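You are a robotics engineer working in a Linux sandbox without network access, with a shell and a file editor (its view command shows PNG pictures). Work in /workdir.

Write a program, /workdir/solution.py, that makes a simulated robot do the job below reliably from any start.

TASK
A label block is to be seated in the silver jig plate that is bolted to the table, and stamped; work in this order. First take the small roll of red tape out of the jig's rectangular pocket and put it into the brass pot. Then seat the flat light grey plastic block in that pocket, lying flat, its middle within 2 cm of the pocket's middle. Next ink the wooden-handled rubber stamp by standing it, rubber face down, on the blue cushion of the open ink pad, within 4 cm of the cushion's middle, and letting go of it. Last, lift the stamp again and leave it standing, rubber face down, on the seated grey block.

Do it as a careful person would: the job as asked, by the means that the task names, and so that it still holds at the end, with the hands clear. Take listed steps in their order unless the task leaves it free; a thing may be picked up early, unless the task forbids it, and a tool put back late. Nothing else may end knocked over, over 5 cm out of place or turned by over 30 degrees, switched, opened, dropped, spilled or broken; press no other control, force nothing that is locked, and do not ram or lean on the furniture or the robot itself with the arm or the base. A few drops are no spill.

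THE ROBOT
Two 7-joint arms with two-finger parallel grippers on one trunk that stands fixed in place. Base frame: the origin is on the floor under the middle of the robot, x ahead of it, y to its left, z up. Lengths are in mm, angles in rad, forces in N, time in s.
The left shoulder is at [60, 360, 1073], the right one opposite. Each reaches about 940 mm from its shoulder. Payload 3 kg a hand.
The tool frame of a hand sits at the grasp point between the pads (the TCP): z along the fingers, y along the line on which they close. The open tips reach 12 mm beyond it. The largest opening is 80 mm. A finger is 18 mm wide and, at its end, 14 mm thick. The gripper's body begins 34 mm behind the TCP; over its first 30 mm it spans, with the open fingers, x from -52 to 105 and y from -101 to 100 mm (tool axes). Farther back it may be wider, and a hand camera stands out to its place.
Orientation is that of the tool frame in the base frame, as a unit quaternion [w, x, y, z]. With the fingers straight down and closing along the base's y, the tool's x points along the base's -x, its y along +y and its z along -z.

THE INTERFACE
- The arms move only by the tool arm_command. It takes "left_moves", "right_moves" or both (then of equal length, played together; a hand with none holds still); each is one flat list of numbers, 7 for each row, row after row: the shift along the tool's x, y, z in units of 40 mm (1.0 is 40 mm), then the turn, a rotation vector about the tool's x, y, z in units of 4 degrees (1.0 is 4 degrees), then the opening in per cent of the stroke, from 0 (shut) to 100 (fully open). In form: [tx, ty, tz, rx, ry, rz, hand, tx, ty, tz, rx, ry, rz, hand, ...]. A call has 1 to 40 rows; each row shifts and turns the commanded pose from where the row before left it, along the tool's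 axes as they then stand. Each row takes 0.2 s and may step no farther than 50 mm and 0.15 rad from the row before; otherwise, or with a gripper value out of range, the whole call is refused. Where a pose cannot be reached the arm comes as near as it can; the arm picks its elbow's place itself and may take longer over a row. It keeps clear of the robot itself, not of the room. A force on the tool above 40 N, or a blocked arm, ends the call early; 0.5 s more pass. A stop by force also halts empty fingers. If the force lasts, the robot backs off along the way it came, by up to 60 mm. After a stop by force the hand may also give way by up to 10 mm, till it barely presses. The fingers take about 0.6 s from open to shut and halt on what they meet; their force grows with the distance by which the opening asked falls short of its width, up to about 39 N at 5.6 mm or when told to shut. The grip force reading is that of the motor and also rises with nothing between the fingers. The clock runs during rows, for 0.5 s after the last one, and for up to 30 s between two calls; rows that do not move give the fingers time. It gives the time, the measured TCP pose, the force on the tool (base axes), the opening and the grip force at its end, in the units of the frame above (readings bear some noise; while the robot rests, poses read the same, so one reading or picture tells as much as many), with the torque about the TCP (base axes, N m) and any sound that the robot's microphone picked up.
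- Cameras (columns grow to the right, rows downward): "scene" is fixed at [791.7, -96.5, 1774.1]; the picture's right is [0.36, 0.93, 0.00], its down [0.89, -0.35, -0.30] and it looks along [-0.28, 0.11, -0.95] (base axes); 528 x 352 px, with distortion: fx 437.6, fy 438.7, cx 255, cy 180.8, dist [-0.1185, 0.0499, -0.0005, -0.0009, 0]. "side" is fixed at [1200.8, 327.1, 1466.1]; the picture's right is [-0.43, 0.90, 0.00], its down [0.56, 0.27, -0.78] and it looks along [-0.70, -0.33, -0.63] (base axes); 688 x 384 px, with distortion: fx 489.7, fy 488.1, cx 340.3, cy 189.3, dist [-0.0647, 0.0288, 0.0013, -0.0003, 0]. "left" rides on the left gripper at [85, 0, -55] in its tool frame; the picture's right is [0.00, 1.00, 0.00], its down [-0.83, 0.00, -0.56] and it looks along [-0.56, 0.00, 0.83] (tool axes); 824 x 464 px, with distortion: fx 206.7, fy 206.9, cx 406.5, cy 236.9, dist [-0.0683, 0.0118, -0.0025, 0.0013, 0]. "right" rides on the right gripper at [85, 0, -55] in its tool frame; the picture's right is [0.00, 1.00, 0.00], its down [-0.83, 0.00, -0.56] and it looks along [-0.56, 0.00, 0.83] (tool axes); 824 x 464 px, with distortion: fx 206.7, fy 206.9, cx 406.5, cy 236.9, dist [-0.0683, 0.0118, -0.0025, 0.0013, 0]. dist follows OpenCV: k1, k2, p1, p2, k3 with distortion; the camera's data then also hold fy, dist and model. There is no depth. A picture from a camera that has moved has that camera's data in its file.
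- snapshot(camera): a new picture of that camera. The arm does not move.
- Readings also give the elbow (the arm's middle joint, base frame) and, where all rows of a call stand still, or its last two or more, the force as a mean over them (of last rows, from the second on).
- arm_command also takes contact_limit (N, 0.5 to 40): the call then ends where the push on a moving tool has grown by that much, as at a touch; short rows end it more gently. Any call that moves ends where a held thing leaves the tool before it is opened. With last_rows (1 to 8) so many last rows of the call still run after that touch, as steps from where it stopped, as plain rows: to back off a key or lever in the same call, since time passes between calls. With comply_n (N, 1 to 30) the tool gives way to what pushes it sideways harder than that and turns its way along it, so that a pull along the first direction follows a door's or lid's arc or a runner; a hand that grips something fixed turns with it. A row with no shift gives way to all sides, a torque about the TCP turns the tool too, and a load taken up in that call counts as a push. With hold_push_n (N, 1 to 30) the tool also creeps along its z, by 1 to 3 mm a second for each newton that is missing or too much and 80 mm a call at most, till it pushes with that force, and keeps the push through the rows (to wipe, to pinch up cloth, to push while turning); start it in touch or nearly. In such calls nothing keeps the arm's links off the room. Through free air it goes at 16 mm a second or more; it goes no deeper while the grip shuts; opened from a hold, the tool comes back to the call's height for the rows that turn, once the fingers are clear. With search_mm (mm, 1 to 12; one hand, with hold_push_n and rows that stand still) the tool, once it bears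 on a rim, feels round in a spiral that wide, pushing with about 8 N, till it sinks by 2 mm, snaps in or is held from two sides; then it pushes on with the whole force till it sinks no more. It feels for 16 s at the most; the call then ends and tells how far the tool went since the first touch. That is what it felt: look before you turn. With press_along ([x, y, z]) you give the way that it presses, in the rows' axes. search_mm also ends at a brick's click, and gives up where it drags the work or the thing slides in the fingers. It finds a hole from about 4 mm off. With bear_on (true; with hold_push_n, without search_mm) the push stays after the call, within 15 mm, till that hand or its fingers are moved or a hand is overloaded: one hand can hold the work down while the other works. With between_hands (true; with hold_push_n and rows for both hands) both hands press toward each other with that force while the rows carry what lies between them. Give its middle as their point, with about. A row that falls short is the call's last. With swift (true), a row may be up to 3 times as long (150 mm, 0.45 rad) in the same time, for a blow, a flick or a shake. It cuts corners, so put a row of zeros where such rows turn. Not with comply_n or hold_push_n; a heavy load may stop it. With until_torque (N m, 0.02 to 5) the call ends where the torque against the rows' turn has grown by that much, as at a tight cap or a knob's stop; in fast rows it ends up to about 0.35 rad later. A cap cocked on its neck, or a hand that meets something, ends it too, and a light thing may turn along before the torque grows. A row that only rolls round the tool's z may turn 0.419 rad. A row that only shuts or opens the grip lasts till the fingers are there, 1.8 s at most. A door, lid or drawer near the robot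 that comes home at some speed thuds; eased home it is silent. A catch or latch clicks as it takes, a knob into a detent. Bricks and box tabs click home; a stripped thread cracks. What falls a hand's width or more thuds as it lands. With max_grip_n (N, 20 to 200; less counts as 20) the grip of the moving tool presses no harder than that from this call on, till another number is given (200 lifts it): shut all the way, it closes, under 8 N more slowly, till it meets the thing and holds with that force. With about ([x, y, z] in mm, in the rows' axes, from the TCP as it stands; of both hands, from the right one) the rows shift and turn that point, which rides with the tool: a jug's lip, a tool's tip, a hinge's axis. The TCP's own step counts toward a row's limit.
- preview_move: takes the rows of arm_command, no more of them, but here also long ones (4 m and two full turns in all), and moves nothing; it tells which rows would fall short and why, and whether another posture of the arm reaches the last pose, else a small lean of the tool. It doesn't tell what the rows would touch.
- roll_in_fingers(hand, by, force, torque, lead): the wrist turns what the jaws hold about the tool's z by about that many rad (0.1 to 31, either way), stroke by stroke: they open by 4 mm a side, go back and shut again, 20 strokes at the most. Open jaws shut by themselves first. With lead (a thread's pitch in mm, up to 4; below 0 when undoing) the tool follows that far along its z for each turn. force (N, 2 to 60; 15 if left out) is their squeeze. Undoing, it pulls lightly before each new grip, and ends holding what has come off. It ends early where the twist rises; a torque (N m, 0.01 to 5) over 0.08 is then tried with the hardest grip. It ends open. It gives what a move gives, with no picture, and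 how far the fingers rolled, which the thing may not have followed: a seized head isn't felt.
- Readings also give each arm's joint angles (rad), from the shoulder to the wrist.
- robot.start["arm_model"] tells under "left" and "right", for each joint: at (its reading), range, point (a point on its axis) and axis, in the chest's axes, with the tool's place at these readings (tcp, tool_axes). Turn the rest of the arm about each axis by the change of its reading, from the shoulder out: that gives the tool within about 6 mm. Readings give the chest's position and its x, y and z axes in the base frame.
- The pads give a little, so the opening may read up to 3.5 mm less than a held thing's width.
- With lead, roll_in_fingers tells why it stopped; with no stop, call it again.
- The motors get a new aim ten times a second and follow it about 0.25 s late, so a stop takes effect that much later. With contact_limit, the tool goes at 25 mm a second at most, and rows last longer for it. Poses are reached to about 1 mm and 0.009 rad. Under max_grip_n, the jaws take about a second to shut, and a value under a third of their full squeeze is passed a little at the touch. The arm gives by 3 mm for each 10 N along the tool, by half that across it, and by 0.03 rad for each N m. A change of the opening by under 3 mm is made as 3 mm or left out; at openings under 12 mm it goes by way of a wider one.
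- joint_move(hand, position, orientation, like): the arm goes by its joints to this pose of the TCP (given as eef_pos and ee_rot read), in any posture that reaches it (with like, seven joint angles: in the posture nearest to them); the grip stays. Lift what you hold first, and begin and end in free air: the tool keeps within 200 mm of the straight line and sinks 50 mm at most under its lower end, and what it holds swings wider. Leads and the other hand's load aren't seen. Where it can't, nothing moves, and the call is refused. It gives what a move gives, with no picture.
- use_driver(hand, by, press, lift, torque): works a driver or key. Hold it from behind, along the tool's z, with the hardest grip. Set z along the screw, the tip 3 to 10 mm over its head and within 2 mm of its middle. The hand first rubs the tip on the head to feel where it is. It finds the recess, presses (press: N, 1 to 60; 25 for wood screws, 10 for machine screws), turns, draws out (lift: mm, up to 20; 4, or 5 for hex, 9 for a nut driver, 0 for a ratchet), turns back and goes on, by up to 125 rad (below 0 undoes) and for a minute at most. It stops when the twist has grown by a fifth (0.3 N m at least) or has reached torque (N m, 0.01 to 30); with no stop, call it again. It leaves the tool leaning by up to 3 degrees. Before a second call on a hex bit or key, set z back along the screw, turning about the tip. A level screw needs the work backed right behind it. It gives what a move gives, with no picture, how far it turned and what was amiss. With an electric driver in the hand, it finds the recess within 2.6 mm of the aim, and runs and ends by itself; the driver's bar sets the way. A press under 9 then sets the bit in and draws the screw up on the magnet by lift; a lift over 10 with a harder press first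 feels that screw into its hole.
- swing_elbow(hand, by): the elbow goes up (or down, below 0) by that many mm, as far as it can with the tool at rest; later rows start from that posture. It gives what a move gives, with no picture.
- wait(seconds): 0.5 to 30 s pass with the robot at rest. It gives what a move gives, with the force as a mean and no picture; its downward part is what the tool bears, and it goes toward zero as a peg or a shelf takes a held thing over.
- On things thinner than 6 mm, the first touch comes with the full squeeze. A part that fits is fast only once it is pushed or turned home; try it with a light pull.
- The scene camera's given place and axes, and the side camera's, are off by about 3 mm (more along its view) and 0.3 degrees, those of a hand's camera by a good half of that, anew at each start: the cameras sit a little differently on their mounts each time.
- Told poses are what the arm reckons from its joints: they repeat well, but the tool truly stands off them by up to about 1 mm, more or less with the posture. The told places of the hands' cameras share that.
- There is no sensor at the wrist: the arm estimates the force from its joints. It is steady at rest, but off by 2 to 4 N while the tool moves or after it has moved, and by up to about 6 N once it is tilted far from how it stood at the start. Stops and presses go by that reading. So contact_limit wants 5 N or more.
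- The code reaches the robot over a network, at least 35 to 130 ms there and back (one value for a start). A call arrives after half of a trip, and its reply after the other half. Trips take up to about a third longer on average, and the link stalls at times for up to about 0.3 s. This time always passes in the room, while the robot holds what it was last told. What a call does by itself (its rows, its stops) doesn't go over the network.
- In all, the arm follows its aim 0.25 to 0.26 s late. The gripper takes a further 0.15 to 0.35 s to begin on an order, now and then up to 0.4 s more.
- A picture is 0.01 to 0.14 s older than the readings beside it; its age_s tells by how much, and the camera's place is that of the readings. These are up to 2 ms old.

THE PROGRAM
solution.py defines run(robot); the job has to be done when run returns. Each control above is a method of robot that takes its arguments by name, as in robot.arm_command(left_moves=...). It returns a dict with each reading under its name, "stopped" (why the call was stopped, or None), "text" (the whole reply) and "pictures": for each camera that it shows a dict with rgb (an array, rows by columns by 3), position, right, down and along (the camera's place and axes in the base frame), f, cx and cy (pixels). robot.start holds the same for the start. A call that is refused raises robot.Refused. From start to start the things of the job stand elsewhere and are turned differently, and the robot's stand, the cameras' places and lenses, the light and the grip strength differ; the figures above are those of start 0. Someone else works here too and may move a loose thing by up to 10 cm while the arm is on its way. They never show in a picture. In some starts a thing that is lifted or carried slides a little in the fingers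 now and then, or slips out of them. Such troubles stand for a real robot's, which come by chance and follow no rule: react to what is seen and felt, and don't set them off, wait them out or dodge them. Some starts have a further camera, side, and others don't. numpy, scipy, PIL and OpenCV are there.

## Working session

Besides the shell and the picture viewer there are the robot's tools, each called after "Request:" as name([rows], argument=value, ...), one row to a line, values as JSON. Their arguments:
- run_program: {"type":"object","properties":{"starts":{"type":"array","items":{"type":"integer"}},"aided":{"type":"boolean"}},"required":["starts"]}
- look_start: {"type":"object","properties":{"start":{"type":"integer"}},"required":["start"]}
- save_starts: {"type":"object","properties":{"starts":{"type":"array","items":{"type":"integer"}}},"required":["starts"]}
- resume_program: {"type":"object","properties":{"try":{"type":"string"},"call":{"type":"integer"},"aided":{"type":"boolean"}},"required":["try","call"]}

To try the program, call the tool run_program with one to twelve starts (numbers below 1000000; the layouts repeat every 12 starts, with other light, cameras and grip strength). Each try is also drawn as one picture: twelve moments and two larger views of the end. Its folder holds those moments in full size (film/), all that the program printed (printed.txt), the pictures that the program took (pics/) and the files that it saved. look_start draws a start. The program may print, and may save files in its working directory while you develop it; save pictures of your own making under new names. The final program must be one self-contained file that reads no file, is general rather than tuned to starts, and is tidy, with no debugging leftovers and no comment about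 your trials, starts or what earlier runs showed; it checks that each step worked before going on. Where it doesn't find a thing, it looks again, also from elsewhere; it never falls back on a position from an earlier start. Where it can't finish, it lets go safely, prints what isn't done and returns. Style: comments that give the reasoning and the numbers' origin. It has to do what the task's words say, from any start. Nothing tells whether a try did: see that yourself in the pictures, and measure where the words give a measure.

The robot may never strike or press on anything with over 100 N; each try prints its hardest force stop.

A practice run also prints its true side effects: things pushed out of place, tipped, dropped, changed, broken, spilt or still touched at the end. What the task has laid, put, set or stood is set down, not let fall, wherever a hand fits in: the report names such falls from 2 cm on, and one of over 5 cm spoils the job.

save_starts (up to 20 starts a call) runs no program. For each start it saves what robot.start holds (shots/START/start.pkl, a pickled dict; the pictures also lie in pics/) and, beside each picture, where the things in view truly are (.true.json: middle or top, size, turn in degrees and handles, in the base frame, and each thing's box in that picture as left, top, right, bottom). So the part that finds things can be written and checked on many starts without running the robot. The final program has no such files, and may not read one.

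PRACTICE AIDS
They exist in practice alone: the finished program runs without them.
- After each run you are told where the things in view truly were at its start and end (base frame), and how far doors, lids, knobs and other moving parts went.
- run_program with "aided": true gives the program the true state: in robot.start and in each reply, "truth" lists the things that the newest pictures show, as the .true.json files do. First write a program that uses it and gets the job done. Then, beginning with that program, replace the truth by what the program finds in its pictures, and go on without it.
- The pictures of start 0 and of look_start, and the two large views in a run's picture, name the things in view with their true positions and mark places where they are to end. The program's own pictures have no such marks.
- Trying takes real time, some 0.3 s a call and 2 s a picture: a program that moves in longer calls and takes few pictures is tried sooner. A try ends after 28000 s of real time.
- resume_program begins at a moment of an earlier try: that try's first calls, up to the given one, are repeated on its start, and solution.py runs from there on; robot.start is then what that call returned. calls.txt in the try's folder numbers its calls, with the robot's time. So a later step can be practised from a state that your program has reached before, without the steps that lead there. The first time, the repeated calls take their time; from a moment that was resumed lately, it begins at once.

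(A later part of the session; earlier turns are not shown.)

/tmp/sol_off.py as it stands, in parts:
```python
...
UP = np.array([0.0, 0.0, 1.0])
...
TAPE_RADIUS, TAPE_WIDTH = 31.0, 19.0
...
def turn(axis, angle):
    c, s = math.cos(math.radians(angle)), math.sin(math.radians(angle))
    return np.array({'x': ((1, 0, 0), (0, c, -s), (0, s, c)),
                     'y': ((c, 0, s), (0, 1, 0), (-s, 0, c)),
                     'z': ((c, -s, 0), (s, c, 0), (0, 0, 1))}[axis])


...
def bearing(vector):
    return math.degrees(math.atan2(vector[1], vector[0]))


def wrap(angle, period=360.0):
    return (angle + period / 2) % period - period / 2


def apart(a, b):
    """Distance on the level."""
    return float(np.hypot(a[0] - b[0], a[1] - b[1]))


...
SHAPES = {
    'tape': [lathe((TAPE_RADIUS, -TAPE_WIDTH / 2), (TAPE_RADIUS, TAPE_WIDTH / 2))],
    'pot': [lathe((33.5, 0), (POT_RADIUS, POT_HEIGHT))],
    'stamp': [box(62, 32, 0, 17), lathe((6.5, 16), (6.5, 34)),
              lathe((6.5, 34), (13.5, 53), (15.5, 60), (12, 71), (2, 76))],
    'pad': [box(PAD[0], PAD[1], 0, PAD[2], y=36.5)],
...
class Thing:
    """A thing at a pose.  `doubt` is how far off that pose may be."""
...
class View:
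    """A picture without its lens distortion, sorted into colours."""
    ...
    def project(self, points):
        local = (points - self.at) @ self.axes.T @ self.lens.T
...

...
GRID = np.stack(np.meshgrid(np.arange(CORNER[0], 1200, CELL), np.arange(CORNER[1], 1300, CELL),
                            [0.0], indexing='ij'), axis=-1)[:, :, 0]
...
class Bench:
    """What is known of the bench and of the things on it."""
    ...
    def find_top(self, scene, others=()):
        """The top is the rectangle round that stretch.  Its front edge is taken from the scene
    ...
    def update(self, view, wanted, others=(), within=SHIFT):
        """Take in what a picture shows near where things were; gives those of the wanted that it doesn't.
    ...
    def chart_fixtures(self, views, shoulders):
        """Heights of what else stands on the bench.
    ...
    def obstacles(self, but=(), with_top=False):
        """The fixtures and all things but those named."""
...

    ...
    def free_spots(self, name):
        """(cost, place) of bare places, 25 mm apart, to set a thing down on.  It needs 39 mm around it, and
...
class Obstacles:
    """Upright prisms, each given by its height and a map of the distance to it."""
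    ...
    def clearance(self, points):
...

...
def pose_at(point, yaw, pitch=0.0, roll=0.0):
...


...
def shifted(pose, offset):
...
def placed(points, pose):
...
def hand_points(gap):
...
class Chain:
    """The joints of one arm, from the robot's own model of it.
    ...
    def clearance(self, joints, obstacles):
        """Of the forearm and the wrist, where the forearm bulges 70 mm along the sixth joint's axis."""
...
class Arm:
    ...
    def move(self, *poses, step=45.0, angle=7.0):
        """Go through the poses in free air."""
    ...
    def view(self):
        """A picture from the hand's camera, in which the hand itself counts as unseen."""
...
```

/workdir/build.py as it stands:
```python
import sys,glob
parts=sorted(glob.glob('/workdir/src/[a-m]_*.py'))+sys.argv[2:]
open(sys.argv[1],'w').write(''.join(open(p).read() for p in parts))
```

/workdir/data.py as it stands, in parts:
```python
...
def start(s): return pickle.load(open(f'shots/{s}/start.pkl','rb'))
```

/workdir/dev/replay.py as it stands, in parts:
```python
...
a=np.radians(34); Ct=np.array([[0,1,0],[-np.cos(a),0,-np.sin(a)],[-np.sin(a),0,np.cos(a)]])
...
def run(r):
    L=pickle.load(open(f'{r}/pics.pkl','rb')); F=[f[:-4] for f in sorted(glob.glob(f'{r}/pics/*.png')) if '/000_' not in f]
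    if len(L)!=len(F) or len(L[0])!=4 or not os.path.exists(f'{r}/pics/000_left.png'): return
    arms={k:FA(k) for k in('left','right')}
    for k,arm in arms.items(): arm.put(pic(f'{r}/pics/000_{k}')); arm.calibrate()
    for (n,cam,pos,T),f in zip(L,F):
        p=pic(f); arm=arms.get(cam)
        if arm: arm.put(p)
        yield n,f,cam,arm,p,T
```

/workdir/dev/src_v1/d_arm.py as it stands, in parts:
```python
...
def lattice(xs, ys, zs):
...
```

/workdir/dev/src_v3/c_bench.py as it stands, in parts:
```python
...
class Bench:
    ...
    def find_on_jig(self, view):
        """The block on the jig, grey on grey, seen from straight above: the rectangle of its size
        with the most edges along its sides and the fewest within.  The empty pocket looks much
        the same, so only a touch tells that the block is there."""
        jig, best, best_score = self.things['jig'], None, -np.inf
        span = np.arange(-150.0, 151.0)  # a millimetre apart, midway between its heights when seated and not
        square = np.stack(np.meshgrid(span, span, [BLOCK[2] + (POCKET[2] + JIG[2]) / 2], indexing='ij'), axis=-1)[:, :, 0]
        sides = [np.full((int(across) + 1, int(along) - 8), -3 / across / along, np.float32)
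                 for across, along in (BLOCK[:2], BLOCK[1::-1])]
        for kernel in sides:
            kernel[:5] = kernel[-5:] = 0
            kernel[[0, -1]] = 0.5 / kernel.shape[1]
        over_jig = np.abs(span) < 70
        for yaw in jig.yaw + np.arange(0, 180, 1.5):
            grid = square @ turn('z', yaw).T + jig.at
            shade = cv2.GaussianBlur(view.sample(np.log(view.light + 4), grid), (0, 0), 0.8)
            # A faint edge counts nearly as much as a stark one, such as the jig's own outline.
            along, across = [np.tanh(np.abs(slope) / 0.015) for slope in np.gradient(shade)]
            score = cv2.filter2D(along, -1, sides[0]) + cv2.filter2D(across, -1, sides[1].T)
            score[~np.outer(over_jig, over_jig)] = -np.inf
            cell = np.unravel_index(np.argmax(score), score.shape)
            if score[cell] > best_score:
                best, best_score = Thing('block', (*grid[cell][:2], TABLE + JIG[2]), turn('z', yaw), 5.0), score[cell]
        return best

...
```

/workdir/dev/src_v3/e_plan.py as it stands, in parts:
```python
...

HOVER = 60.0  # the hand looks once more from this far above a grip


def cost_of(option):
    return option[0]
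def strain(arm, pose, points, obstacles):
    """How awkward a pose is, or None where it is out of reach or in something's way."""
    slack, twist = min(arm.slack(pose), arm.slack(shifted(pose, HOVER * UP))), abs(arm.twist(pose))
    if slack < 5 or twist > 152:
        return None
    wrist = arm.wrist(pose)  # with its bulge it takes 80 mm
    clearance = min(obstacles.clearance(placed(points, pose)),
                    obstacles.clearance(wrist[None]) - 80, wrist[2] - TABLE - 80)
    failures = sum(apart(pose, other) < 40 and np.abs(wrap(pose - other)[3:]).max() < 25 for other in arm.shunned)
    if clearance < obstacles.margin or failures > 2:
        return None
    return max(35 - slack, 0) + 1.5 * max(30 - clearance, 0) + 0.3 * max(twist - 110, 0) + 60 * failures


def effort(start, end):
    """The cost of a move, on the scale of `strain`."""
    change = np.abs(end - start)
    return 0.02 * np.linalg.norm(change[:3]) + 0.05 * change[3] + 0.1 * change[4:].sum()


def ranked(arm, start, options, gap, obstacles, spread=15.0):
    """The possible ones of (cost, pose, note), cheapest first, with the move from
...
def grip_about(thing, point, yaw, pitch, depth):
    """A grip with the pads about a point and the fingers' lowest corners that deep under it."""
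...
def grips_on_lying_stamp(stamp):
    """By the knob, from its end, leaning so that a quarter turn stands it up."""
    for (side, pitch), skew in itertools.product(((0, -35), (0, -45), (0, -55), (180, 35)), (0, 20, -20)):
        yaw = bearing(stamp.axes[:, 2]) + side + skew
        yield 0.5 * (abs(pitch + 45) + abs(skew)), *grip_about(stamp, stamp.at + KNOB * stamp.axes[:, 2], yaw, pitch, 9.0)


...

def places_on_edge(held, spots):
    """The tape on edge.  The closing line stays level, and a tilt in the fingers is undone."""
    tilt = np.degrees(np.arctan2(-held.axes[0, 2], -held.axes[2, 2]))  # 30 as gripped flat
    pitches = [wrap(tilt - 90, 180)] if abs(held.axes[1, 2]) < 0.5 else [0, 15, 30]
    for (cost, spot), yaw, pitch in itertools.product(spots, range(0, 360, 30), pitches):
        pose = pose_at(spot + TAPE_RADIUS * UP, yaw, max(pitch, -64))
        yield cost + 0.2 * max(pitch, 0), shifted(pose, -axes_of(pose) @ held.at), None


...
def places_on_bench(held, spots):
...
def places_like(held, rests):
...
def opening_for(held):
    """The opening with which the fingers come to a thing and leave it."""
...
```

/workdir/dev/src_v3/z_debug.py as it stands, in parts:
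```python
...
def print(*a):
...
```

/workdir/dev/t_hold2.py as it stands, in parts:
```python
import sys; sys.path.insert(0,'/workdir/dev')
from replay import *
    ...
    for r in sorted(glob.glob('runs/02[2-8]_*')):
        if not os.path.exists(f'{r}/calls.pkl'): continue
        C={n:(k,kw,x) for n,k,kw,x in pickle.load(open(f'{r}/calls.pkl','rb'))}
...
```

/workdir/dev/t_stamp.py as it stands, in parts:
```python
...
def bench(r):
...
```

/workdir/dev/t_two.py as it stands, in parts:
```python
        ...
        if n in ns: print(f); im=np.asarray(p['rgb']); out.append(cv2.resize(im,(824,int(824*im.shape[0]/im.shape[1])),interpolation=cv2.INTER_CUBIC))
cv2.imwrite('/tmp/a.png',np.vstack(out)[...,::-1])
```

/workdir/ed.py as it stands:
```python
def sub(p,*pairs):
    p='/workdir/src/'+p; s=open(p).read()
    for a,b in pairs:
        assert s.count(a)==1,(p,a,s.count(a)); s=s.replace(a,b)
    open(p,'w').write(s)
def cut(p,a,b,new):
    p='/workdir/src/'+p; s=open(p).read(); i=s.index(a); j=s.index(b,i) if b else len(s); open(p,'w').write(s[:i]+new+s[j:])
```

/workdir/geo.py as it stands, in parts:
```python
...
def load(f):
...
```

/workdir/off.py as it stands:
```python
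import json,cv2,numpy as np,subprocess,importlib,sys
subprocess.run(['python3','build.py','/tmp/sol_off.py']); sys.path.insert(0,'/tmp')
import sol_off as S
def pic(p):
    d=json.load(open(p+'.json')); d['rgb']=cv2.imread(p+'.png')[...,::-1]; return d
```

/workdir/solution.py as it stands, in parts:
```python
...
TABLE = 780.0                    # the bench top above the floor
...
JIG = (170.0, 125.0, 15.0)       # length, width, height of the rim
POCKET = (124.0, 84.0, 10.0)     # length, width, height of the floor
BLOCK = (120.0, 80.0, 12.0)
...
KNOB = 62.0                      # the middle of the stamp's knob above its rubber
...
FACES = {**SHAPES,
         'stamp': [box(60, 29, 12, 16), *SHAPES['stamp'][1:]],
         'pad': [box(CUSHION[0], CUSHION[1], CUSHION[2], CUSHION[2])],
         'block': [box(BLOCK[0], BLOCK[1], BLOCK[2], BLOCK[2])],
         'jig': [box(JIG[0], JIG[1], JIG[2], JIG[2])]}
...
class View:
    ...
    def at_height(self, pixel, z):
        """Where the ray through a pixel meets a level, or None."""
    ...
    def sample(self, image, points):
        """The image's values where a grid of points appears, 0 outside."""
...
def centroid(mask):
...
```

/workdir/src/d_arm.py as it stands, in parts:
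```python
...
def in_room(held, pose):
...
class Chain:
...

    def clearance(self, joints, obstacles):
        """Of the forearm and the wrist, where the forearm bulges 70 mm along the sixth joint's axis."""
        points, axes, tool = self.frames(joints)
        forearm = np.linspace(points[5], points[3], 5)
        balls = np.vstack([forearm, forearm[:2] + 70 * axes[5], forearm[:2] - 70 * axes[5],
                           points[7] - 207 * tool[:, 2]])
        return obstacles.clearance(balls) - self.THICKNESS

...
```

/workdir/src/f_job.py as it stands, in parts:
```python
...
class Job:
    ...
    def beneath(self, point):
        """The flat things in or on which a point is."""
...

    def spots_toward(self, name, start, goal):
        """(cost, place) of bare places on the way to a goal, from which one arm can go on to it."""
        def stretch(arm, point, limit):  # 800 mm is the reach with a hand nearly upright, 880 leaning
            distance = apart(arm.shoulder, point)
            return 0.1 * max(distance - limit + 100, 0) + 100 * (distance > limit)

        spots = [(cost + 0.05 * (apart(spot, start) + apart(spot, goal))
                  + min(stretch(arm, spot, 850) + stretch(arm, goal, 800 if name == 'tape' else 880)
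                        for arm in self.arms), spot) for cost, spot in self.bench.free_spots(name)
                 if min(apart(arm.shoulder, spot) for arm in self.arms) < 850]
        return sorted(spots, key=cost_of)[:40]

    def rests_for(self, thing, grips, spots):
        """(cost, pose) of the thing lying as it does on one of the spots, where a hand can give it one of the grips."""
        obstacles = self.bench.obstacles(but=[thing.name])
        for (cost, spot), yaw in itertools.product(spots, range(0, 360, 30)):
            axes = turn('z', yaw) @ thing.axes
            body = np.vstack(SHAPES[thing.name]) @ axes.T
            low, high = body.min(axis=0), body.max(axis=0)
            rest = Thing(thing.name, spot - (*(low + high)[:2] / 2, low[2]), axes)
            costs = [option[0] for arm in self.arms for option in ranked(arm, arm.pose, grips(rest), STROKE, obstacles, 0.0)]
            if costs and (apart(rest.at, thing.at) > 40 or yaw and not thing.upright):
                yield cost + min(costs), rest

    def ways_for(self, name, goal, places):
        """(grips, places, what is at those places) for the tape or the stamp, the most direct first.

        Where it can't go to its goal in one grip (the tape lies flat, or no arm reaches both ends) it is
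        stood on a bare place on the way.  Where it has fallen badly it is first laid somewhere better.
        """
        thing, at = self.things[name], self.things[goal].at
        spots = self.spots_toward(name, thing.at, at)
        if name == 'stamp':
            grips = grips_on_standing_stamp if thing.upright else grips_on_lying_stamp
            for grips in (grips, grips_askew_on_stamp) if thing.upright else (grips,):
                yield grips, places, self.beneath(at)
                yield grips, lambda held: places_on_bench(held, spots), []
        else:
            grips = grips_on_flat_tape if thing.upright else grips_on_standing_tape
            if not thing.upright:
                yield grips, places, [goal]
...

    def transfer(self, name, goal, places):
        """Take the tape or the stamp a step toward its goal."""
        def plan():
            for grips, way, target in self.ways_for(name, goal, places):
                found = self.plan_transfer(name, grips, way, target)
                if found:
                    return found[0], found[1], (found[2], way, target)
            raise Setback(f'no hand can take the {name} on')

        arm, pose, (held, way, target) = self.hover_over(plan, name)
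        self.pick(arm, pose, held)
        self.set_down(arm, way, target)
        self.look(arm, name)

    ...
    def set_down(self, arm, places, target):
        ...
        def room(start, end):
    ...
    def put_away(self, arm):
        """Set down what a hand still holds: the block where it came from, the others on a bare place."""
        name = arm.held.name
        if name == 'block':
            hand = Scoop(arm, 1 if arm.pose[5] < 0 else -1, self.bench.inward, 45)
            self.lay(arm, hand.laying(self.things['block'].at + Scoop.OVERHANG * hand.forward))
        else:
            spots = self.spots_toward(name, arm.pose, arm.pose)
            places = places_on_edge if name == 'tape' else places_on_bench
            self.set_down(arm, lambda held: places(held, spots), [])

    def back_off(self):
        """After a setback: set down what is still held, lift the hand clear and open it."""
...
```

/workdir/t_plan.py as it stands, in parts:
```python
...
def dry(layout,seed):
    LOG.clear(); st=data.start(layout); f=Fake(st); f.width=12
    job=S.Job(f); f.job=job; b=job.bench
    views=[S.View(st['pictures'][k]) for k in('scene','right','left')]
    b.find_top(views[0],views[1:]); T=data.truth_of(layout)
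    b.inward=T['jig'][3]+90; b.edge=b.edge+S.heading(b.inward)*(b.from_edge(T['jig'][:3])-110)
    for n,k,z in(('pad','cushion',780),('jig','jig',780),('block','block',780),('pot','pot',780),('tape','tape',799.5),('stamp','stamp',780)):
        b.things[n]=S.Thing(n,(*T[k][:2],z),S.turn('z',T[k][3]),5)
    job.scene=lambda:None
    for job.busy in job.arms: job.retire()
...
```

```bash
cd /workdir && cat > dev/t_fix.py <<'E'
# draws the charted fixtures of a run over its first scene picture, with a hand pose
import sys; sys.path.insert(0,'/workdir/dev')
from replay import *; import data
r='runs/'+sys.argv[1]; lay=int(r.split('start')[1])%12
st=data.start(lay); views=[]; C={n:x for n,k,kw,x in pickle.load(open(f'{r}/calls.pkl','rb'))}
L=list(run(r)); ch={k:S.Chain(st,k) for k in('left','right')}
idx=[i for i,l in enumerate(L) if l[2]=='scene'][1]
F=sorted(glob.glob(f'{r}/pics/*.png'))
b=S.Bench(); vs=[]
for i,(n,f,cam,arm,p,T) in enumerate(run(r)):
    if idx<=i<idx+3: vs.append(arm.view() if arm else S.View(p)); print(n,f)
b.find_top(vs[0],vs[1:]); print(b.update(vs[0],S.NAMES)); b.chart_fixtures(vs,[c.points[0] for c in ch.values()])
pose=np.array([float(x) for x in sys.argv[2].split(',')]); ob=b.obstacles(but=['stamp']); P=S.placed(S.hand_points(60),pose)
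cl=[ob.clearance(p[None]) for p in P]; i=np.argmin(cl); print('clearance',cl[i],P[i],S.hand_points(60)[i])
im=np.repeat(vs[0].light[...,None],3,2).astype(np.uint8); k=4; im=cv2.resize(im,None,fx=k,fy=k,interpolation=cv2.INTER_CUBIC)
for (h,m),col in zip(b.fixtures[:4],[(255,0,0),(0,255,0),(0,255,255),(0,0,255)]):
    cs,_=cv2.findContours((m==0).astype(np.uint8),0,1)
    for c in cs:
        pts=S.GRID[c[:,0,1],c[:,0,0]]+(h-25)*S.UP; cv2.polylines(im,[((vs[0].project(pts)+.5)*k).astype(np.int32)],True,col,1)
for p in P[P[:,2]<pose[2]+70]: cv2.circle(im,tuple(((vs[0].project(p)+.5)*k).astype(int)),2,(255,0,255),-1)
c=(vs[0].project(pose[:3])*k).astype(int); cv2.imwrite('/tmp/a.png',im[max(c[1]-500,0):c[1]+250,max(c[0]-400,0):c[0]+400])
E
python3 dev/t_fix.py 029_start53 613,-521.5,852,-15,0,0
```

```text
10 runs/029_start53/pics/011_scene
11 runs/029_start53/pics/012_right
12 runs/029_start53/pics/013_left
[]
clearance 10.0 [ 666.2 -431.2  888. ] [-28. 101. -36.]
```

View /tmp/a.png

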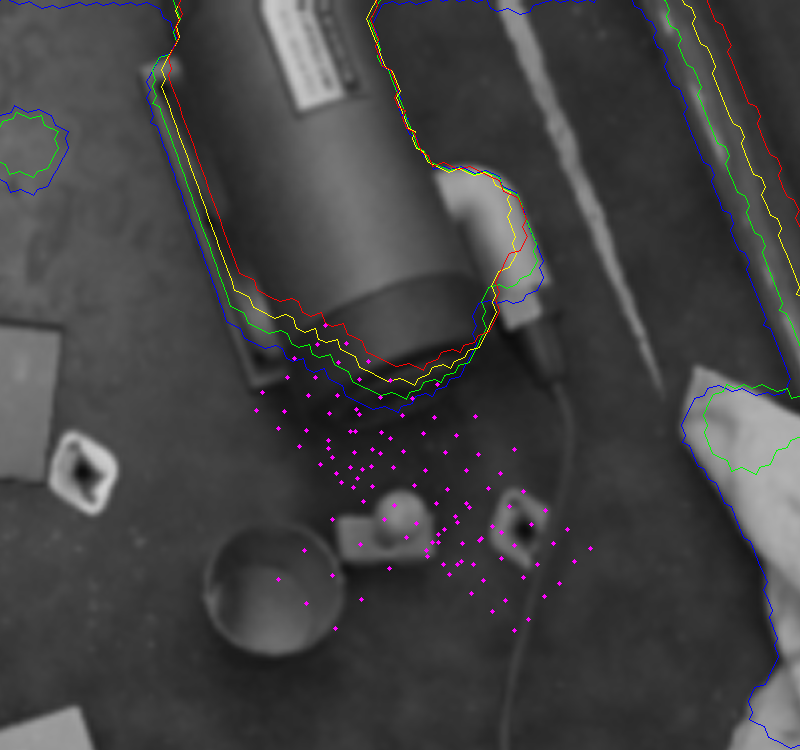

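```bash
cd /workdir && sed -n 60,140p t_plan.py
```

```text
        for _ in range(500):
            at=ends[0]+rng.uniform(0,1)*(ends[1]-ends[0])+rng.uniform(0,70)*S.heading(rng.uniform(0,360))
            ax=S.turn('z',rng.uniform(0,360))@([np.eye(3),S.turn('x',90)][seed%2] if n=='tape' else [np.eye(3),S.turn('x',91),S.turn('x',91),S.turn('y',109)][seed%4])
            at[2]=780-min((np.vstack(S.SHAPES[n])@ax.T)[:,2].min(),0)
            new=S.Thing(n,at,ax,5); pts=S.GRID[S.footprint(new.parts())]+780*S.UP
            if ob.clearance(pts)>0 and S.on_map(b.inside,at)>35: T[n]=new; say('put',n,at,'upright' if new.upright else 'lying',ob.clearance(pts)); break
    elif seed:
        rng=np.random.default_rng(seed*12+layout); n=['tape','block','stamp','pot','pad'][seed%5]; th=b.things[n]
        ob=b.obstacles(but=[n])
        for _ in range(300):
            at=th.at+rng.uniform(50,100)*S.heading(rng.uniform(0,360)); at[2]=789.5 if n=='tape' else 780
            new=S.Thing(n,at,S.turn('z',rng.uniform(-25,25))@th.axes,5); pts=S.GRID[S.footprint(new.parts())]+780*S.UP
            if ob.clearance(pts)>5 and S.on_map(b.inside,at)>35: b.things[n]=new; say('moved',n,th.at,at); break
    b.update=lambda *a,**k:[]; b.find_on_jig=lambda v:b.things["block"]; b.fit_edge=lambda *a:True; b.block_in_place=lambda v:True
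    for a in job.arms: a.view=lambda:None; a.calibrate=lambda:None; a.check_hold=lambda v:None
    def feel(arm,pose,force=6.):
        who=sys._getframe(1).f_code.co_name; touch=who in('set_down','press') or (who=='lay' and arm.held)
        arm.move(S.shifted(pose,(11.5 if who=='set_down' else 5.5)*S.UP*bool(touch)),step=20.); return bool(touch)
    S.Arm.feel=feel
    def wrapm(name):
        g=getattr(job,name)
        def h(*a):
            if name=='pick': f.width=S.grip_width(a[2]); say(' pick',a[2].name,a[0].side,a[1])
            if name=='scoop': f.width=12; say(' scoop',a[0].side,a[1],b.things['block'].at)
            if name=='lay': say(' lay',a[1][1],np.degrees(a[0].joints))
            r=g(*a)
            if name=='lay': say('   end',np.degrees(a[0].joints))
            if name=='press': say(' press',r[0].side,r[0].pose,'->',r[1][:4])
            if name=='set_down': say('  down',a[2],a[0].pose)
            return r
        setattr(job,name,h)
    for n in('pick','set_down','scoop','lay','press'): wrapm(n)
    if HOOK: HOOK(job,f)
    S.print=say; J=S.Job; S.Job=lambda r:job; t0=time.process_time()
    try: S.run(f)
    finally: S.Job=J
    bad=[l for l in LOG if 'setback' in l or 'SHORT' in l]
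    picks=''.join(l.split()[1][0]+l.split()[2][0].upper()+' ' for l in LOG if l.startswith(' pick'))
    print(f"{layout}:{seed} {LOG[-1][:40]} {picks} press {sum(l.startswith(' press') for l in LOG)} hops {f.hops} rows {f.rows} link {f.low:.0f} cpu {time.process_time()-t0:.0f} trouble {len(bad)}",LOG[0] if seed else '',*[l[:110] for l in dict.fromkeys(bad)][:2],flush=True)
    if VERB: print('\n'.join(list(dict.fromkeys(LOG))[:40]))
for a in sys.argv[1:]*(__name__=='__main__'):
    if a[0]!='-': l,_,s=a.partition(':'); dry(int(l),int(s or 0))
```

```bash
cd /workdir && python3 - <<'E'
s=open('t_plan.py').read()
s=s.replace("        arm.move(S.shifted(pose,(11.5 if who=='set_down' else 5.5)*S.UP*bool(touch)),step=20.); return bool(touch)",
"        arm.move(S.shifted(pose,(11.5 if who=='set_down' else 5.5)*S.UP*bool(touch)),step=20.)\n        if who in('pick','set_down','press'): CL.append(round(S.Obstacles(b.fixtures,0).clearance(S.placed(S.HAND,arm.pose))))\n        return bool(touch)")
s=s.replace("    LOG.clear();","    CL=[]; LOG.clear();").replace("link {f.low:.0f}","link {f.low:.0f} fix {min(CL+[999])}")
open('t_plan.py','w').write(s)
E
(python3 t_plan.py 0 1 2 3 4 5 > /tmp/pa.txt 2>&1 & python3 t_plan.py 6 7 8 9 10 11 > /tmp/pb.txt 2>&1; wait); cut -c1-200 /tmp/pa.txt /tmp/pb.txt
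python3 - <<'E'
from ed import sub
sub('e_plan.py',('1.5 * max(30 - clearance, 0)','0.14 * max(30 - clearance, 0) ** 2'))
E
(python3 t_plan.py 0 1 2 3 4 5 > /tmp/pa.txt 2>&1 & python3 t_plan.py 6 7 8 9 10 11 > /tmp/pb.txt 2>&1; wait); cut -c1-200 /tmp/pa.txt /tmp/pb.txt
```

```text
0:0 All done. tR tR sL sL  press 2 hops 3 rows 478 link 36 fix 10 cpu 12 trouble 0 
1:0 All done. tR tR sL sL  press 2 hops 1 rows 510 link 37 fix 29 cpu 13 trouble 0 
2:0 All done. tR tR sL sL  press 2 hops 4 rows 482 link 66 fix 32 cpu 11 trouble 0 
3:0 All done. tR tR sR sR  press 2 hops 3 rows 498 link 61 fix 78 cpu 12 trouble 0 
4:0 All done. tR tR tL sL sL  press 2 hops 5 rows 641 link 22 fix 40 cpu 14 trouble 0 
5:0 All done. tR tR sR sR  press 2 hops 0 rows 442 link 37 fix 22 cpu 11 trouble 0 
6:0 All done. tL tL sL sL  press 2 hops 2 rows 460 link 42 fix 10 cpu 8 trouble 0 
7:0 All done. tR tL sR sR  press 2 hops 3 rows 537 link 38 fix 42 cpu 10 trouble 0 
8:0 All done. tR tR sR sL  press 2 hops 5 rows 442 link 50 fix 30 cpu 11 trouble 0 
9:0 All done. tR tL sL sL  press 2 hops 2 rows 588 link 27 fix 55 cpu 11 trouble 0 
10:0 All done. tR tR sL sL  press 2 hops 4 rows 494 link 30 fix 25 cpu 14 trouble 0 
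11:0 All done. tR tL sR sR  press 2 hops 2 rows 530 link 30 fix 40 cpu 12 trouble 0 
0:0 All done. tR tL tL sL sL  press 2 hops 3 rows 621 link 32 fix 25 cpu 16 trouble 2  A setback: no hand can take the tape on.
1:0 All done. tR tL sL sL  press 2 hops 2 rows 562 link 32 fix 29 cpu 13 trouble 0 
2:0 All done. tR tR sL sL  press 2 hops 4 rows 482 link 66 fix 29 cpu 10 trouble 0 
3:0 All done. tR tR sR sR  press 2 hops 3 rows 498 link 61 fix 78 cpu 10 trouble 0 
4:0 All done. tR tL sL sL  press 2 hops 3 rows 600 link 22 fix 35 cpu 11 trouble 0 
5:0 All done. tR tR sR sR  press 2 hops 0 rows 442 link 37 fix 22 cpu 11 trouble 0 
6:0 All done. tL tL sL sL  press 2 hops 2 rows 460 link 42 fix 10 cpu 8 trouble 0 
7:0 All done. tR tL sR sR  press 2 hops 3 rows 529 link 38 fix 42 cpu 10 trouble 0 
8:0 All done. tR tR sL sL  press 2 hops 3 rows 475 link 54 fix 32 cpu 9 trouble 0 
9:0 All done. tR tL sL sL  press 2 hops 2 rows 588 link 27 fix 55 cpu 10 trouble 0 
10:0 All done. tR tR sL sL  press 2 hops 5 rows 489 link 42 fix 25 cpu 11 trouble 0 
11:0 All done. tR tL sR sR  press 2 hops 2 rows 530 link 30 fix 40 cpu 10 trouble 0 
```

```bash
cd /workdir && python3 t_plan.py 0 -v | head -14 | cut -c1-170; python3 t_plan.py 6 -v | cut -c1-170
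```

```text
0:0 All done. tR tL tL sL sL  press 2 hops 3 rows 621 link 32 fix 25 cpu 15 trouble 2  A setback: no hand can take the tape on.
 pick tape right [ 659. -195.  811.  165.   30.    0.]
  down [] [788. -25. 873. 180. -60.   0.]
A setback: no hand can take the tape on.
 pick tape left [ 797.  -25.  816. -180.  -30.    0.]
  down [] [ 747.  -26.  876. -150.  -30.    0.]
 pick tape left [750. -25. 836. -60.   0.   0.]
  down ['pot'] [682. 135. 933. -60.  -0.  -0.]
 press left [ 638.  -14.  804. -150.   -0.    0.] -> [ 572.  -14.  804. -150.]
 scoop right -1 [564. -14. 780.]
 lay [ 651. -200.  846.   90.    0.   45.] [  42.   29.   -1.  124. -125.   46.   67.]
   end [  25.   17.  -11.  127. -136.   11.   59.]
 press right [ 660. -200.  814.  150.   -0.   -0.] -> [ 660. -200.  814.  150.]
 pick stamp left [802.  83. 840.  15.  15.   0.]
6:0 All done. tL tL sL sL  press 2 hops 2 rows 460 link 42 fix 10 cpu 7 trouble 0 
 pick tape left [ 612. -205.  811. -120.   30.    0.]
  down [] [ 719.   40.  873. -120.  -60.    0.]
 pick tape left [725.  50. 836. -30.   0.   0.]
  down ['pot'] [626. 147. 933. -30.  -0.  -0.]
 press left [575. -52. 804.   0.  -0.   0.] -> [522. -42. 804.  -0.]
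 scoop left 1 [514. -42. 780.]
 lay [ 601. -200.  846.  -90.    0.  -45.] [  68.   32.  -19.  123. -112.   43.   67.]
   end [ 57.  40.  -6.  94. -66.  34.  16.]
 press left [ 610. -200.  817. -210.  -30.    0.] -> [ 610. -200.  817. -210.]
 pick stamp left [829. 102. 840.  45.  30.   0.]
  down ['pad'] [670. 446. 913. -37.  30.  -0.]
 pick stamp left [671. 446. 853.  15.  15.   0.]
  down ['jig', 'block'] [ 610. -200.  921. -105.   15.    0.]
All done.
```

```bash
cd /workdir && python3 - <<'E'
from ed import sub, cut
sub('e_plan.py',
('''def places_on_edge(held, spots):
    """The tape on edge.  The closing line stays level, and a tilt in the fingers is undone."""
    tilt = np.degrees(np.arctan2(-held.axes[0, 2], -held.axes[2, 2]))  # 30 as gripped flat
    pitches = [wrap(tilt - 90, 180)] if abs(held.axes[1, 2]) < 0.5 else [0, 15, 30]
    for (cost, spot), yaw, pitch in itertools.product(spots, range(0, 360, 30), pitches):
        pose = pose_at(spot + TAPE_RADIUS * UP, yaw, max(pitch, -64))
''','''def places_on_edge(held, rests):
    """The tape on edge.  The closing line stays level, and a tilt in the fingers is undone."""
    tilt = np.degrees(np.arctan2(-held.axes[0, 2], -held.axes[2, 2]))  # 30 as gripped flat
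    side, pitches = (0, [wrap(tilt - 90, 180)]) if abs(held.axes[1, 2]) < 0.5 else (90, [0, 15, 30])
    for (cost, rest), pitch in itertools.product(rests, pitches):
        pose = pose_at(rest.at, bearing(rest.axes[:, 2]) + side, max(pitch, -64))
'''),
('''def effort(start, end):''','''def stretch(arm, point, limit):
    """The cost of reaching out toward a limit: 800 mm with the hand nearly upright, 880 with it leaning."""
    distance = apart(arm.shoulder, point)
    return 0.1 * max(distance - limit + 100, 0) + 100 * (distance > limit)


def effort(start, end):'''))
cut('f_job.py','    def spots_toward(','    def transfer(','''    def spots_toward(self, name, start, goal):
        """(cost, place) of bare places on the way to a goal, from which one arm can go on to it."""
        spots = [(cost + 0.05 * (apart(spot, start) + apart(spot, goal))
                  + min(stretch(arm, spot, 850) + stretch(arm, goal, REACH[name]) for arm in self.arms), spot)
                 for cost, spot in self.bench.free_spots(name)
                 if min(apart(arm.shoulder, spot) for arm in self.arms) < 850]
        return sorted(spots, key=cost_of)[:40]

    def rests_for(self, thing, grips, spots, goal):
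        """(cost, pose) of the thing lying as it does on one of the spots, where
        a hand can give it one of the grips, best a hand that also reaches the goal."""
        obstacles = self.bench.obstacles(but=[thing.name])
        for (cost, spot), yaw in itertools.product(spots, range(0, 360, 30)):
            axes = turn('z', yaw) @ thing.axes
            body = np.vstack(SHAPES[thing.name]) @ axes.T
            low, high = body.min(axis=0), body.max(axis=0)
            rest = Thing(thing.name, spot - (*(low + high)[:2] / 2, low[2]), axes)
            options = list(grips(rest))
            costs = [option[0] + stretch(arm, goal, REACH[thing.name]) for arm in self.arms
                     for option in ranked(arm, arm.pose, options, opening_for(options[0][2]), obstacles, 0.0)]
            if costs and (apart(rest.at, thing.at) > 40 or yaw and not thing.upright):
                yield cost + min(costs), rest

    def stands_for_tape(self, spots):
        tape = self.things['tape']
        standing = Thing('tape', tape.at, turn('x', 90)) if tape.upright else tape
        return list(self.rests_for(standing, grips_on_standing_tape, spots, self.things['pot'].at))

    def ways_for(self, name, goal, places):
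        """(grips, places, what is at those places) for the tape or the stamp, the most direct first.

        Where it can't go to its goal in one grip (the tape lies flat, or no arm reaches both ends) it is
        stood on a bare place on the way.  Where it has fallen badly it is first laid somewhere better.
        """
        thing, at = self.things[name], self.things[goal].at
        spots = self.spots_toward(name, thing.at, at)
        if name == 'stamp':
            grips = grips_on_standing_stamp if thing.upright else grips_on_lying_stamp
            for grips in (grips, grips_askew_on_stamp) if thing.upright else (grips,):
                yield grips, places, self.beneath(at)
                yield grips, lambda held: places_on_bench(held, spots), []
        else:
            grips = grips_on_flat_tape if thing.upright else grips_on_standing_tape
            if not thing.upright:
                yield grips, places, [goal]
            stands = self.stands_for_tape(spots)
            yield grips, lambda held: places_on_edge(held, stands), []
        if name == 'tape' or not thing.upright:
            rests = list(self.rests_for(thing, grips, spots[::2], at))
            yield grips_anyhow, lambda held: places_like(held, rests), []

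''')
sub('f_job.py',('''            places = places_on_edge if name == 'tape' else places_on_bench
            self.set_down(arm, lambda held: places(held, spots), [])
''','''            places, where = (places_on_edge, self.stands_for_tape(spots)) if name == 'tape' else (places_on_bench, spots)
            self.set_down(arm, lambda held: places(held, where), [])
'''))
sub('e_plan.py',('''HOVER = 60.0  # the hand looks once more from this far above a grip
''','''HOVER = 60.0  # the hand looks once more from this far above a grip
# How far from the shoulder they can be delivered: into the pot the hand has to be upright, with the stamp it may lean.
REACH = {'tape': 800.0, 'stamp': 880.0}
'''),('''    """The cost of reaching out toward a limit: 800 mm with the hand nearly upright, 880 with it leaning."""
''','''    """The cost of reaching out near to a limit, or beyond it."""
'''))
E
(python3 t_plan.py 0 1 2 3 4 5 > /tmp/pa.txt 2>&1 & python3 t_plan.py 6 7 8 9 10 11 > /tmp/pb.txt 2>&1; wait); cut -c1-200 /tmp/pa.txt /tmp/pb.txt; cat mc.sh
```

```text
0:0 All done. tL tL sL sL  press 2 hops 3 rows 540 link 36 fix 38 cpu 13 trouble 0 
1:0 All done. tR tL sL sL  press 2 hops 2 rows 562 link 32 fix 29 cpu 15 trouble 0 
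2:0 All done. tR tR sL sL  press 2 hops 4 rows 482 link 66 fix 29 cpu 13 trouble 0 
3:0 All done. tL tR sR sR  press 2 hops 2 rows 597 link 44 fix 38 cpu 14 trouble 0 
4:0 All done. tR tL sL sL  press 2 hops 3 rows 575 link 19 fix 35 cpu 12 trouble 0 
5:0 All done. tR tR sR sR  press 2 hops 0 rows 436 link 34 fix 22 cpu 11 trouble 0 
6:0 All done. tL tL sL sL  press 2 hops 2 rows 460 link 42 fix 10 cpu 9 trouble 0 
7:0 All done. tR tL sR sR  press 2 hops 3 rows 529 link 38 fix 42 cpu 12 trouble 0 
8:0 All done. tR tR sL sL  press 2 hops 3 rows 475 link 54 fix 32 cpu 11 trouble 0 
9:0 All done. tR tL sL sL  press 2 hops 2 rows 588 link 27 fix 55 cpu 12 trouble 0 
10:0 All done. tR tR sL sL  press 2 hops 4 rows 504 link 30 fix 25 cpu 16 trouble 0 
11:0 All done. tR tL sR sR  press 2 hops 2 rows 530 link 30 fix 40 cpu 12 trouble 0 
#!/bin/bash
# mc.sh "seedsA" "seedsB"
A=""; for s in $1; do for l in 0 1 2 3 4 5 6 7 8 9 10 11; do A="$A $l:$s"; done; done
B=""; for s in $2; do for l in 0 1 2 3 4 5 6 7 8 9 10 11; do B="$B $l:$s"; done; done
export OMP_NUM_THREADS=1 OPENBLAS_NUM_THREADS=1
python3 t_plan.py $A > /tmp/pa.txt 2>&1 & sleep 3; python3 t_plan.py $B > /tmp/pb.txt 2>&1; wait
grep -c . /tmp/pa.txt /tmp/pb.txt; grep -h -v "trouble 0" /tmp/pa.txt /tmp/pb.txt | cut -c1-260
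```

```bash
cd /workdir && timeout 570 ./mc.sh "3 5" "100 101"
```

```text
/tmp/pa.txt:24
/tmp/pb.txt:24
10:100 All done. tR tR  press 0 hops 1 rows 187 link 22 fix 106 cpu 8 trouble 2 put tape [ 693. -131.  790.] upright 5.0 A setback: no hand can take the tape on.
0:101 Not done: tape.  press 0 hops 0 rows 40 link 99 fix 999 cpu 14 trouble 10 put tape [664.  73. 811.] lying 5.0 A setback: no hand can take the tape on.
```

```bash
cd /workdir && python3 build.py solution.py && awk 'length>120 {print FILENAME": "FNR": "length}' src/[a-f]*.py; awk 'length>110' solution.py | wc -l; python3 -m pyflakes solution.py 2>&1 | head; python3 - <<'E'
import ast,re,collections
s=open('solution.py').read(); t=ast.parse(s)
names=[n.name for n in ast.walk(t) if isinstance(n,(ast.FunctionDef,ast.ClassDef))]+[x.id for n in t.body if isinstance(n,ast.Assign) for tg in n.targets for x in ast.walk(tg) if isinstance(x,ast.Name)]
print([n for n in set(names) if len(re.findall(r'\b'+n+r'\b',s))<2])
print(len(s.splitlines()),len(s))
E
grep -n -i -E "start [0-9]|trial|tried|earlier run|debug|practice|truth|open\(" solution.py
```

```text
src/c_bench.py: 131: 121
src/c_bench.py: 151: 124
src/c_bench.py: 226: 125
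src/c_bench.py: 235: 126
src/c_bench.py: 244: 122
src/c_bench.py: 334: 128
src/d_arm.py: 342: 124
src/e_plan.py: 150: 122
src/f_job.py: 346: 122
src/f_job.py: 539: 121
37
python3.13: No module named pyflakes
[]
1910 97554
```

```bash
cd /workdir && awk 'length>120 {print FILENAME": "FNR": "$0}' src/[a-f]*.py
```

```text
src/c_bench.py: 131:             seen, meant = [view.at_height(pixel, thing.at[2] + middle[2]) for pixel in (patch.middle, centroid(outline))]
src/c_bench.py: 151:         middle, known, pot = np.vstack(thing.parts(FACES)).mean(axis=0), self.things.get(thing.name), self.things.get('pot')
src/c_bench.py: 226:             score = (filled + 0.7 * framed) * ((face_seen > 0.55) & (filled > 0.85 * face_seen) & (framed > 0.42 * rim_seen))
src/c_bench.py: 235:         face = lattice(*[np.linspace(-0.5, 0.5, 15) * (side - 8) for side in BLOCK[:2]], [BLOCK[2]]) @ block.axes.T + block.at
src/c_bench.py: 244:         square = np.stack(np.meshgrid(span, span, [BLOCK[2] + (POCKET[2] + JIG[2]) / 2], indexing='ij'), axis=-1)[:, :, 0]
src/c_bench.py: 334:         spots = [(3 * max(55 - more, 0), place + TABLE * UP) for more, place in zip(room[room > 39], GRID[::5, ::5][room > 39])]
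src/d_arm.py: 342:             return in_room(Thing(held.name, turn('y', tilt) @ held.at + [aside, 0, out], turn('y', tilt) @ held.axes), pose)
src/e_plan.py: 150:         yield 0.5 * (abs(pitch + 45) + abs(skew)), *grip_about(stamp, stamp.at + KNOB * stamp.axes[:, 2], yaw, pitch, 9.0)
src/f_job.py: 346:                 options.append((price + cost + 0.2 * max(80 - slack, 0) + 60 * failures, taking, leg, hand, laying, rest))
src/f_job.py: 539:             places, where = (places_on_edge, self.stands_for_tape(spots)) if name == 'tape' else (places_on_bench, spots)
```

```bash
cd /workdir && python3 - <<'E'
from ed import sub, cut
sub('c_bench.py',
('''            seen, meant = [view.at_height(pixel, thing.at[2] + middle[2]) for pixel in (patch.middle, centroid(outline))]
''','''            level = thing.at[2] + middle[2]
            seen, meant = view.at_height(patch.middle, level), view.at_height(centroid(outline), level)
'''),
('''        middle, known, pot = np.vstack(thing.parts(FACES)).mean(axis=0), self.things.get(thing.name), self.things.get('pot')
''','''        middle = np.vstack(thing.parts(FACES)).mean(axis=0)
        known, pot = self.things.get(thing.name), self.things.get('pot')
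'''),
('''            score = (filled + 0.7 * framed) * ((face_seen > 0.55) & (filled > 0.85 * face_seen) & (framed > 0.42 * rim_seen))
''','''            right = (face_seen > 0.55) & (filled > 0.85 * face_seen) & (framed > 0.42 * rim_seen)
            score = (filled + 0.7 * framed) * right
'''),
('''        face = lattice(*[np.linspace(-0.5, 0.5, 15) * (side - 8) for side in BLOCK[:2]], [BLOCK[2]]) @ block.axes.T + block.at
        return view.sample(view.table & view.seen, face[None]).sum() < 0.05 * view.sample(view.seen, face[None]).sum()
''','''        face = lattice(*[np.linspace(-0.5, 0.5, 15) * (side - 8) for side in BLOCK[:2]], [BLOCK[2]])
        face = face[None] @ block.axes.T + block.at
        return view.sample(view.table & view.seen, face).sum() < 0.05 * view.sample(view.seen, face).sum()
'''),
('''        span = np.arange(-150.0, 151.0)  # a millimetre apart, midway between its heights when seated and not
        square = np.stack(np.meshgrid(span, span, [BLOCK[2] + (POCKET[2] + JIG[2]) / 2], indexing='ij'), axis=-1)[:, :, 0]
''','''        span = np.arange(-150.0, 151.0)                 # a millimetre apart
        height = BLOCK[2] + (POCKET[2] + JIG[2]) / 2    # midway between seated and not
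        square = np.stack(np.meshgrid(span, span, [height], indexing='ij'), axis=-1)[:, :, 0]
'''),
('''        spots = [(3 * max(55 - more, 0), place + TABLE * UP) for more, place in zip(room[room > 39], GRID[::5, ::5][room > 39])]
''','''        spots = [(3 * max(55 - more, 0), place + TABLE * UP)
                 for more, place in zip(room[room > 39], GRID[::5, ::5][room > 39])]
'''))
sub('d_arm.py',('''            return in_room(Thing(held.name, turn('y', tilt) @ held.at + [aside, 0, out], turn('y', tilt) @ held.axes), pose)
''','''            tilted = turn('y', tilt)
            return in_room(Thing(held.name, tilted @ held.at + [aside, 0, out], tilted @ held.axes), pose)
'''))
sub('e_plan.py',('''    for (side, pitch), skew in itertools.product(((0, -35), (0, -45), (0, -55), (180, 35)), (0, 20, -20)):
''','''    knob = stamp.at + KNOB * stamp.axes[:, 2]
    for (side, pitch), skew in itertools.product(((0, -35), (0, -45), (0, -55), (180, 35)), (0, 20, -20)):
'''),('''*grip_about(stamp, stamp.at + KNOB * stamp.axes[:, 2], yaw, pitch, 9.0)''','''*grip_about(stamp, knob, yaw, pitch, 9.0)'''))
sub('f_job.py',('''                options.append((price + cost + 0.2 * max(80 - slack, 0) + 60 * failures, taking, leg, hand, laying, rest))
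''','''                total = price + cost + 0.2 * max(80 - slack, 0) + 60 * failures
                options.append((total, taking, leg, hand, laying, rest))
'''),('''        else:
            spots = self.spots_toward(name, arm.pose, arm.pose)
            places, where = (places_on_edge, self.stands_for_tape(spots)) if name == 'tape' else (places_on_bench, spots)
            self.set_down(arm, lambda held: places(held, where), [])
''','''        elif name == 'tape':
            stands = self.stands_for_tape(self.spots_toward(name, arm.pose, arm.pose))
            self.set_down(arm, lambda held: places_on_edge(held, stands), [])
        else:
            spots = self.spots_toward(name, arm.pose, arm.pose)
            self.set_down(arm, lambda held: places_on_bench(held, spots), [])
'''))
E
python3 build.py solution.py && awk 'length>120 {print FILENAME": "FNR": "length}' solution.py; python3 -c "import ast;ast.parse(open('/workdir/solution.py').read())"; python3 t_plan.py 0 5; cp solution.py dev/final_candidate_1.py
```

```text
0:0 All done. tL tL sL sL  press 2 hops 3 rows 540 link 36 fix 38 cpu 13 trouble 0 
5:0 All done. tR tR sR sR  press 2 hops 0 rows 436 link 34 fix 22 cpu 12 trouble 0 
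```

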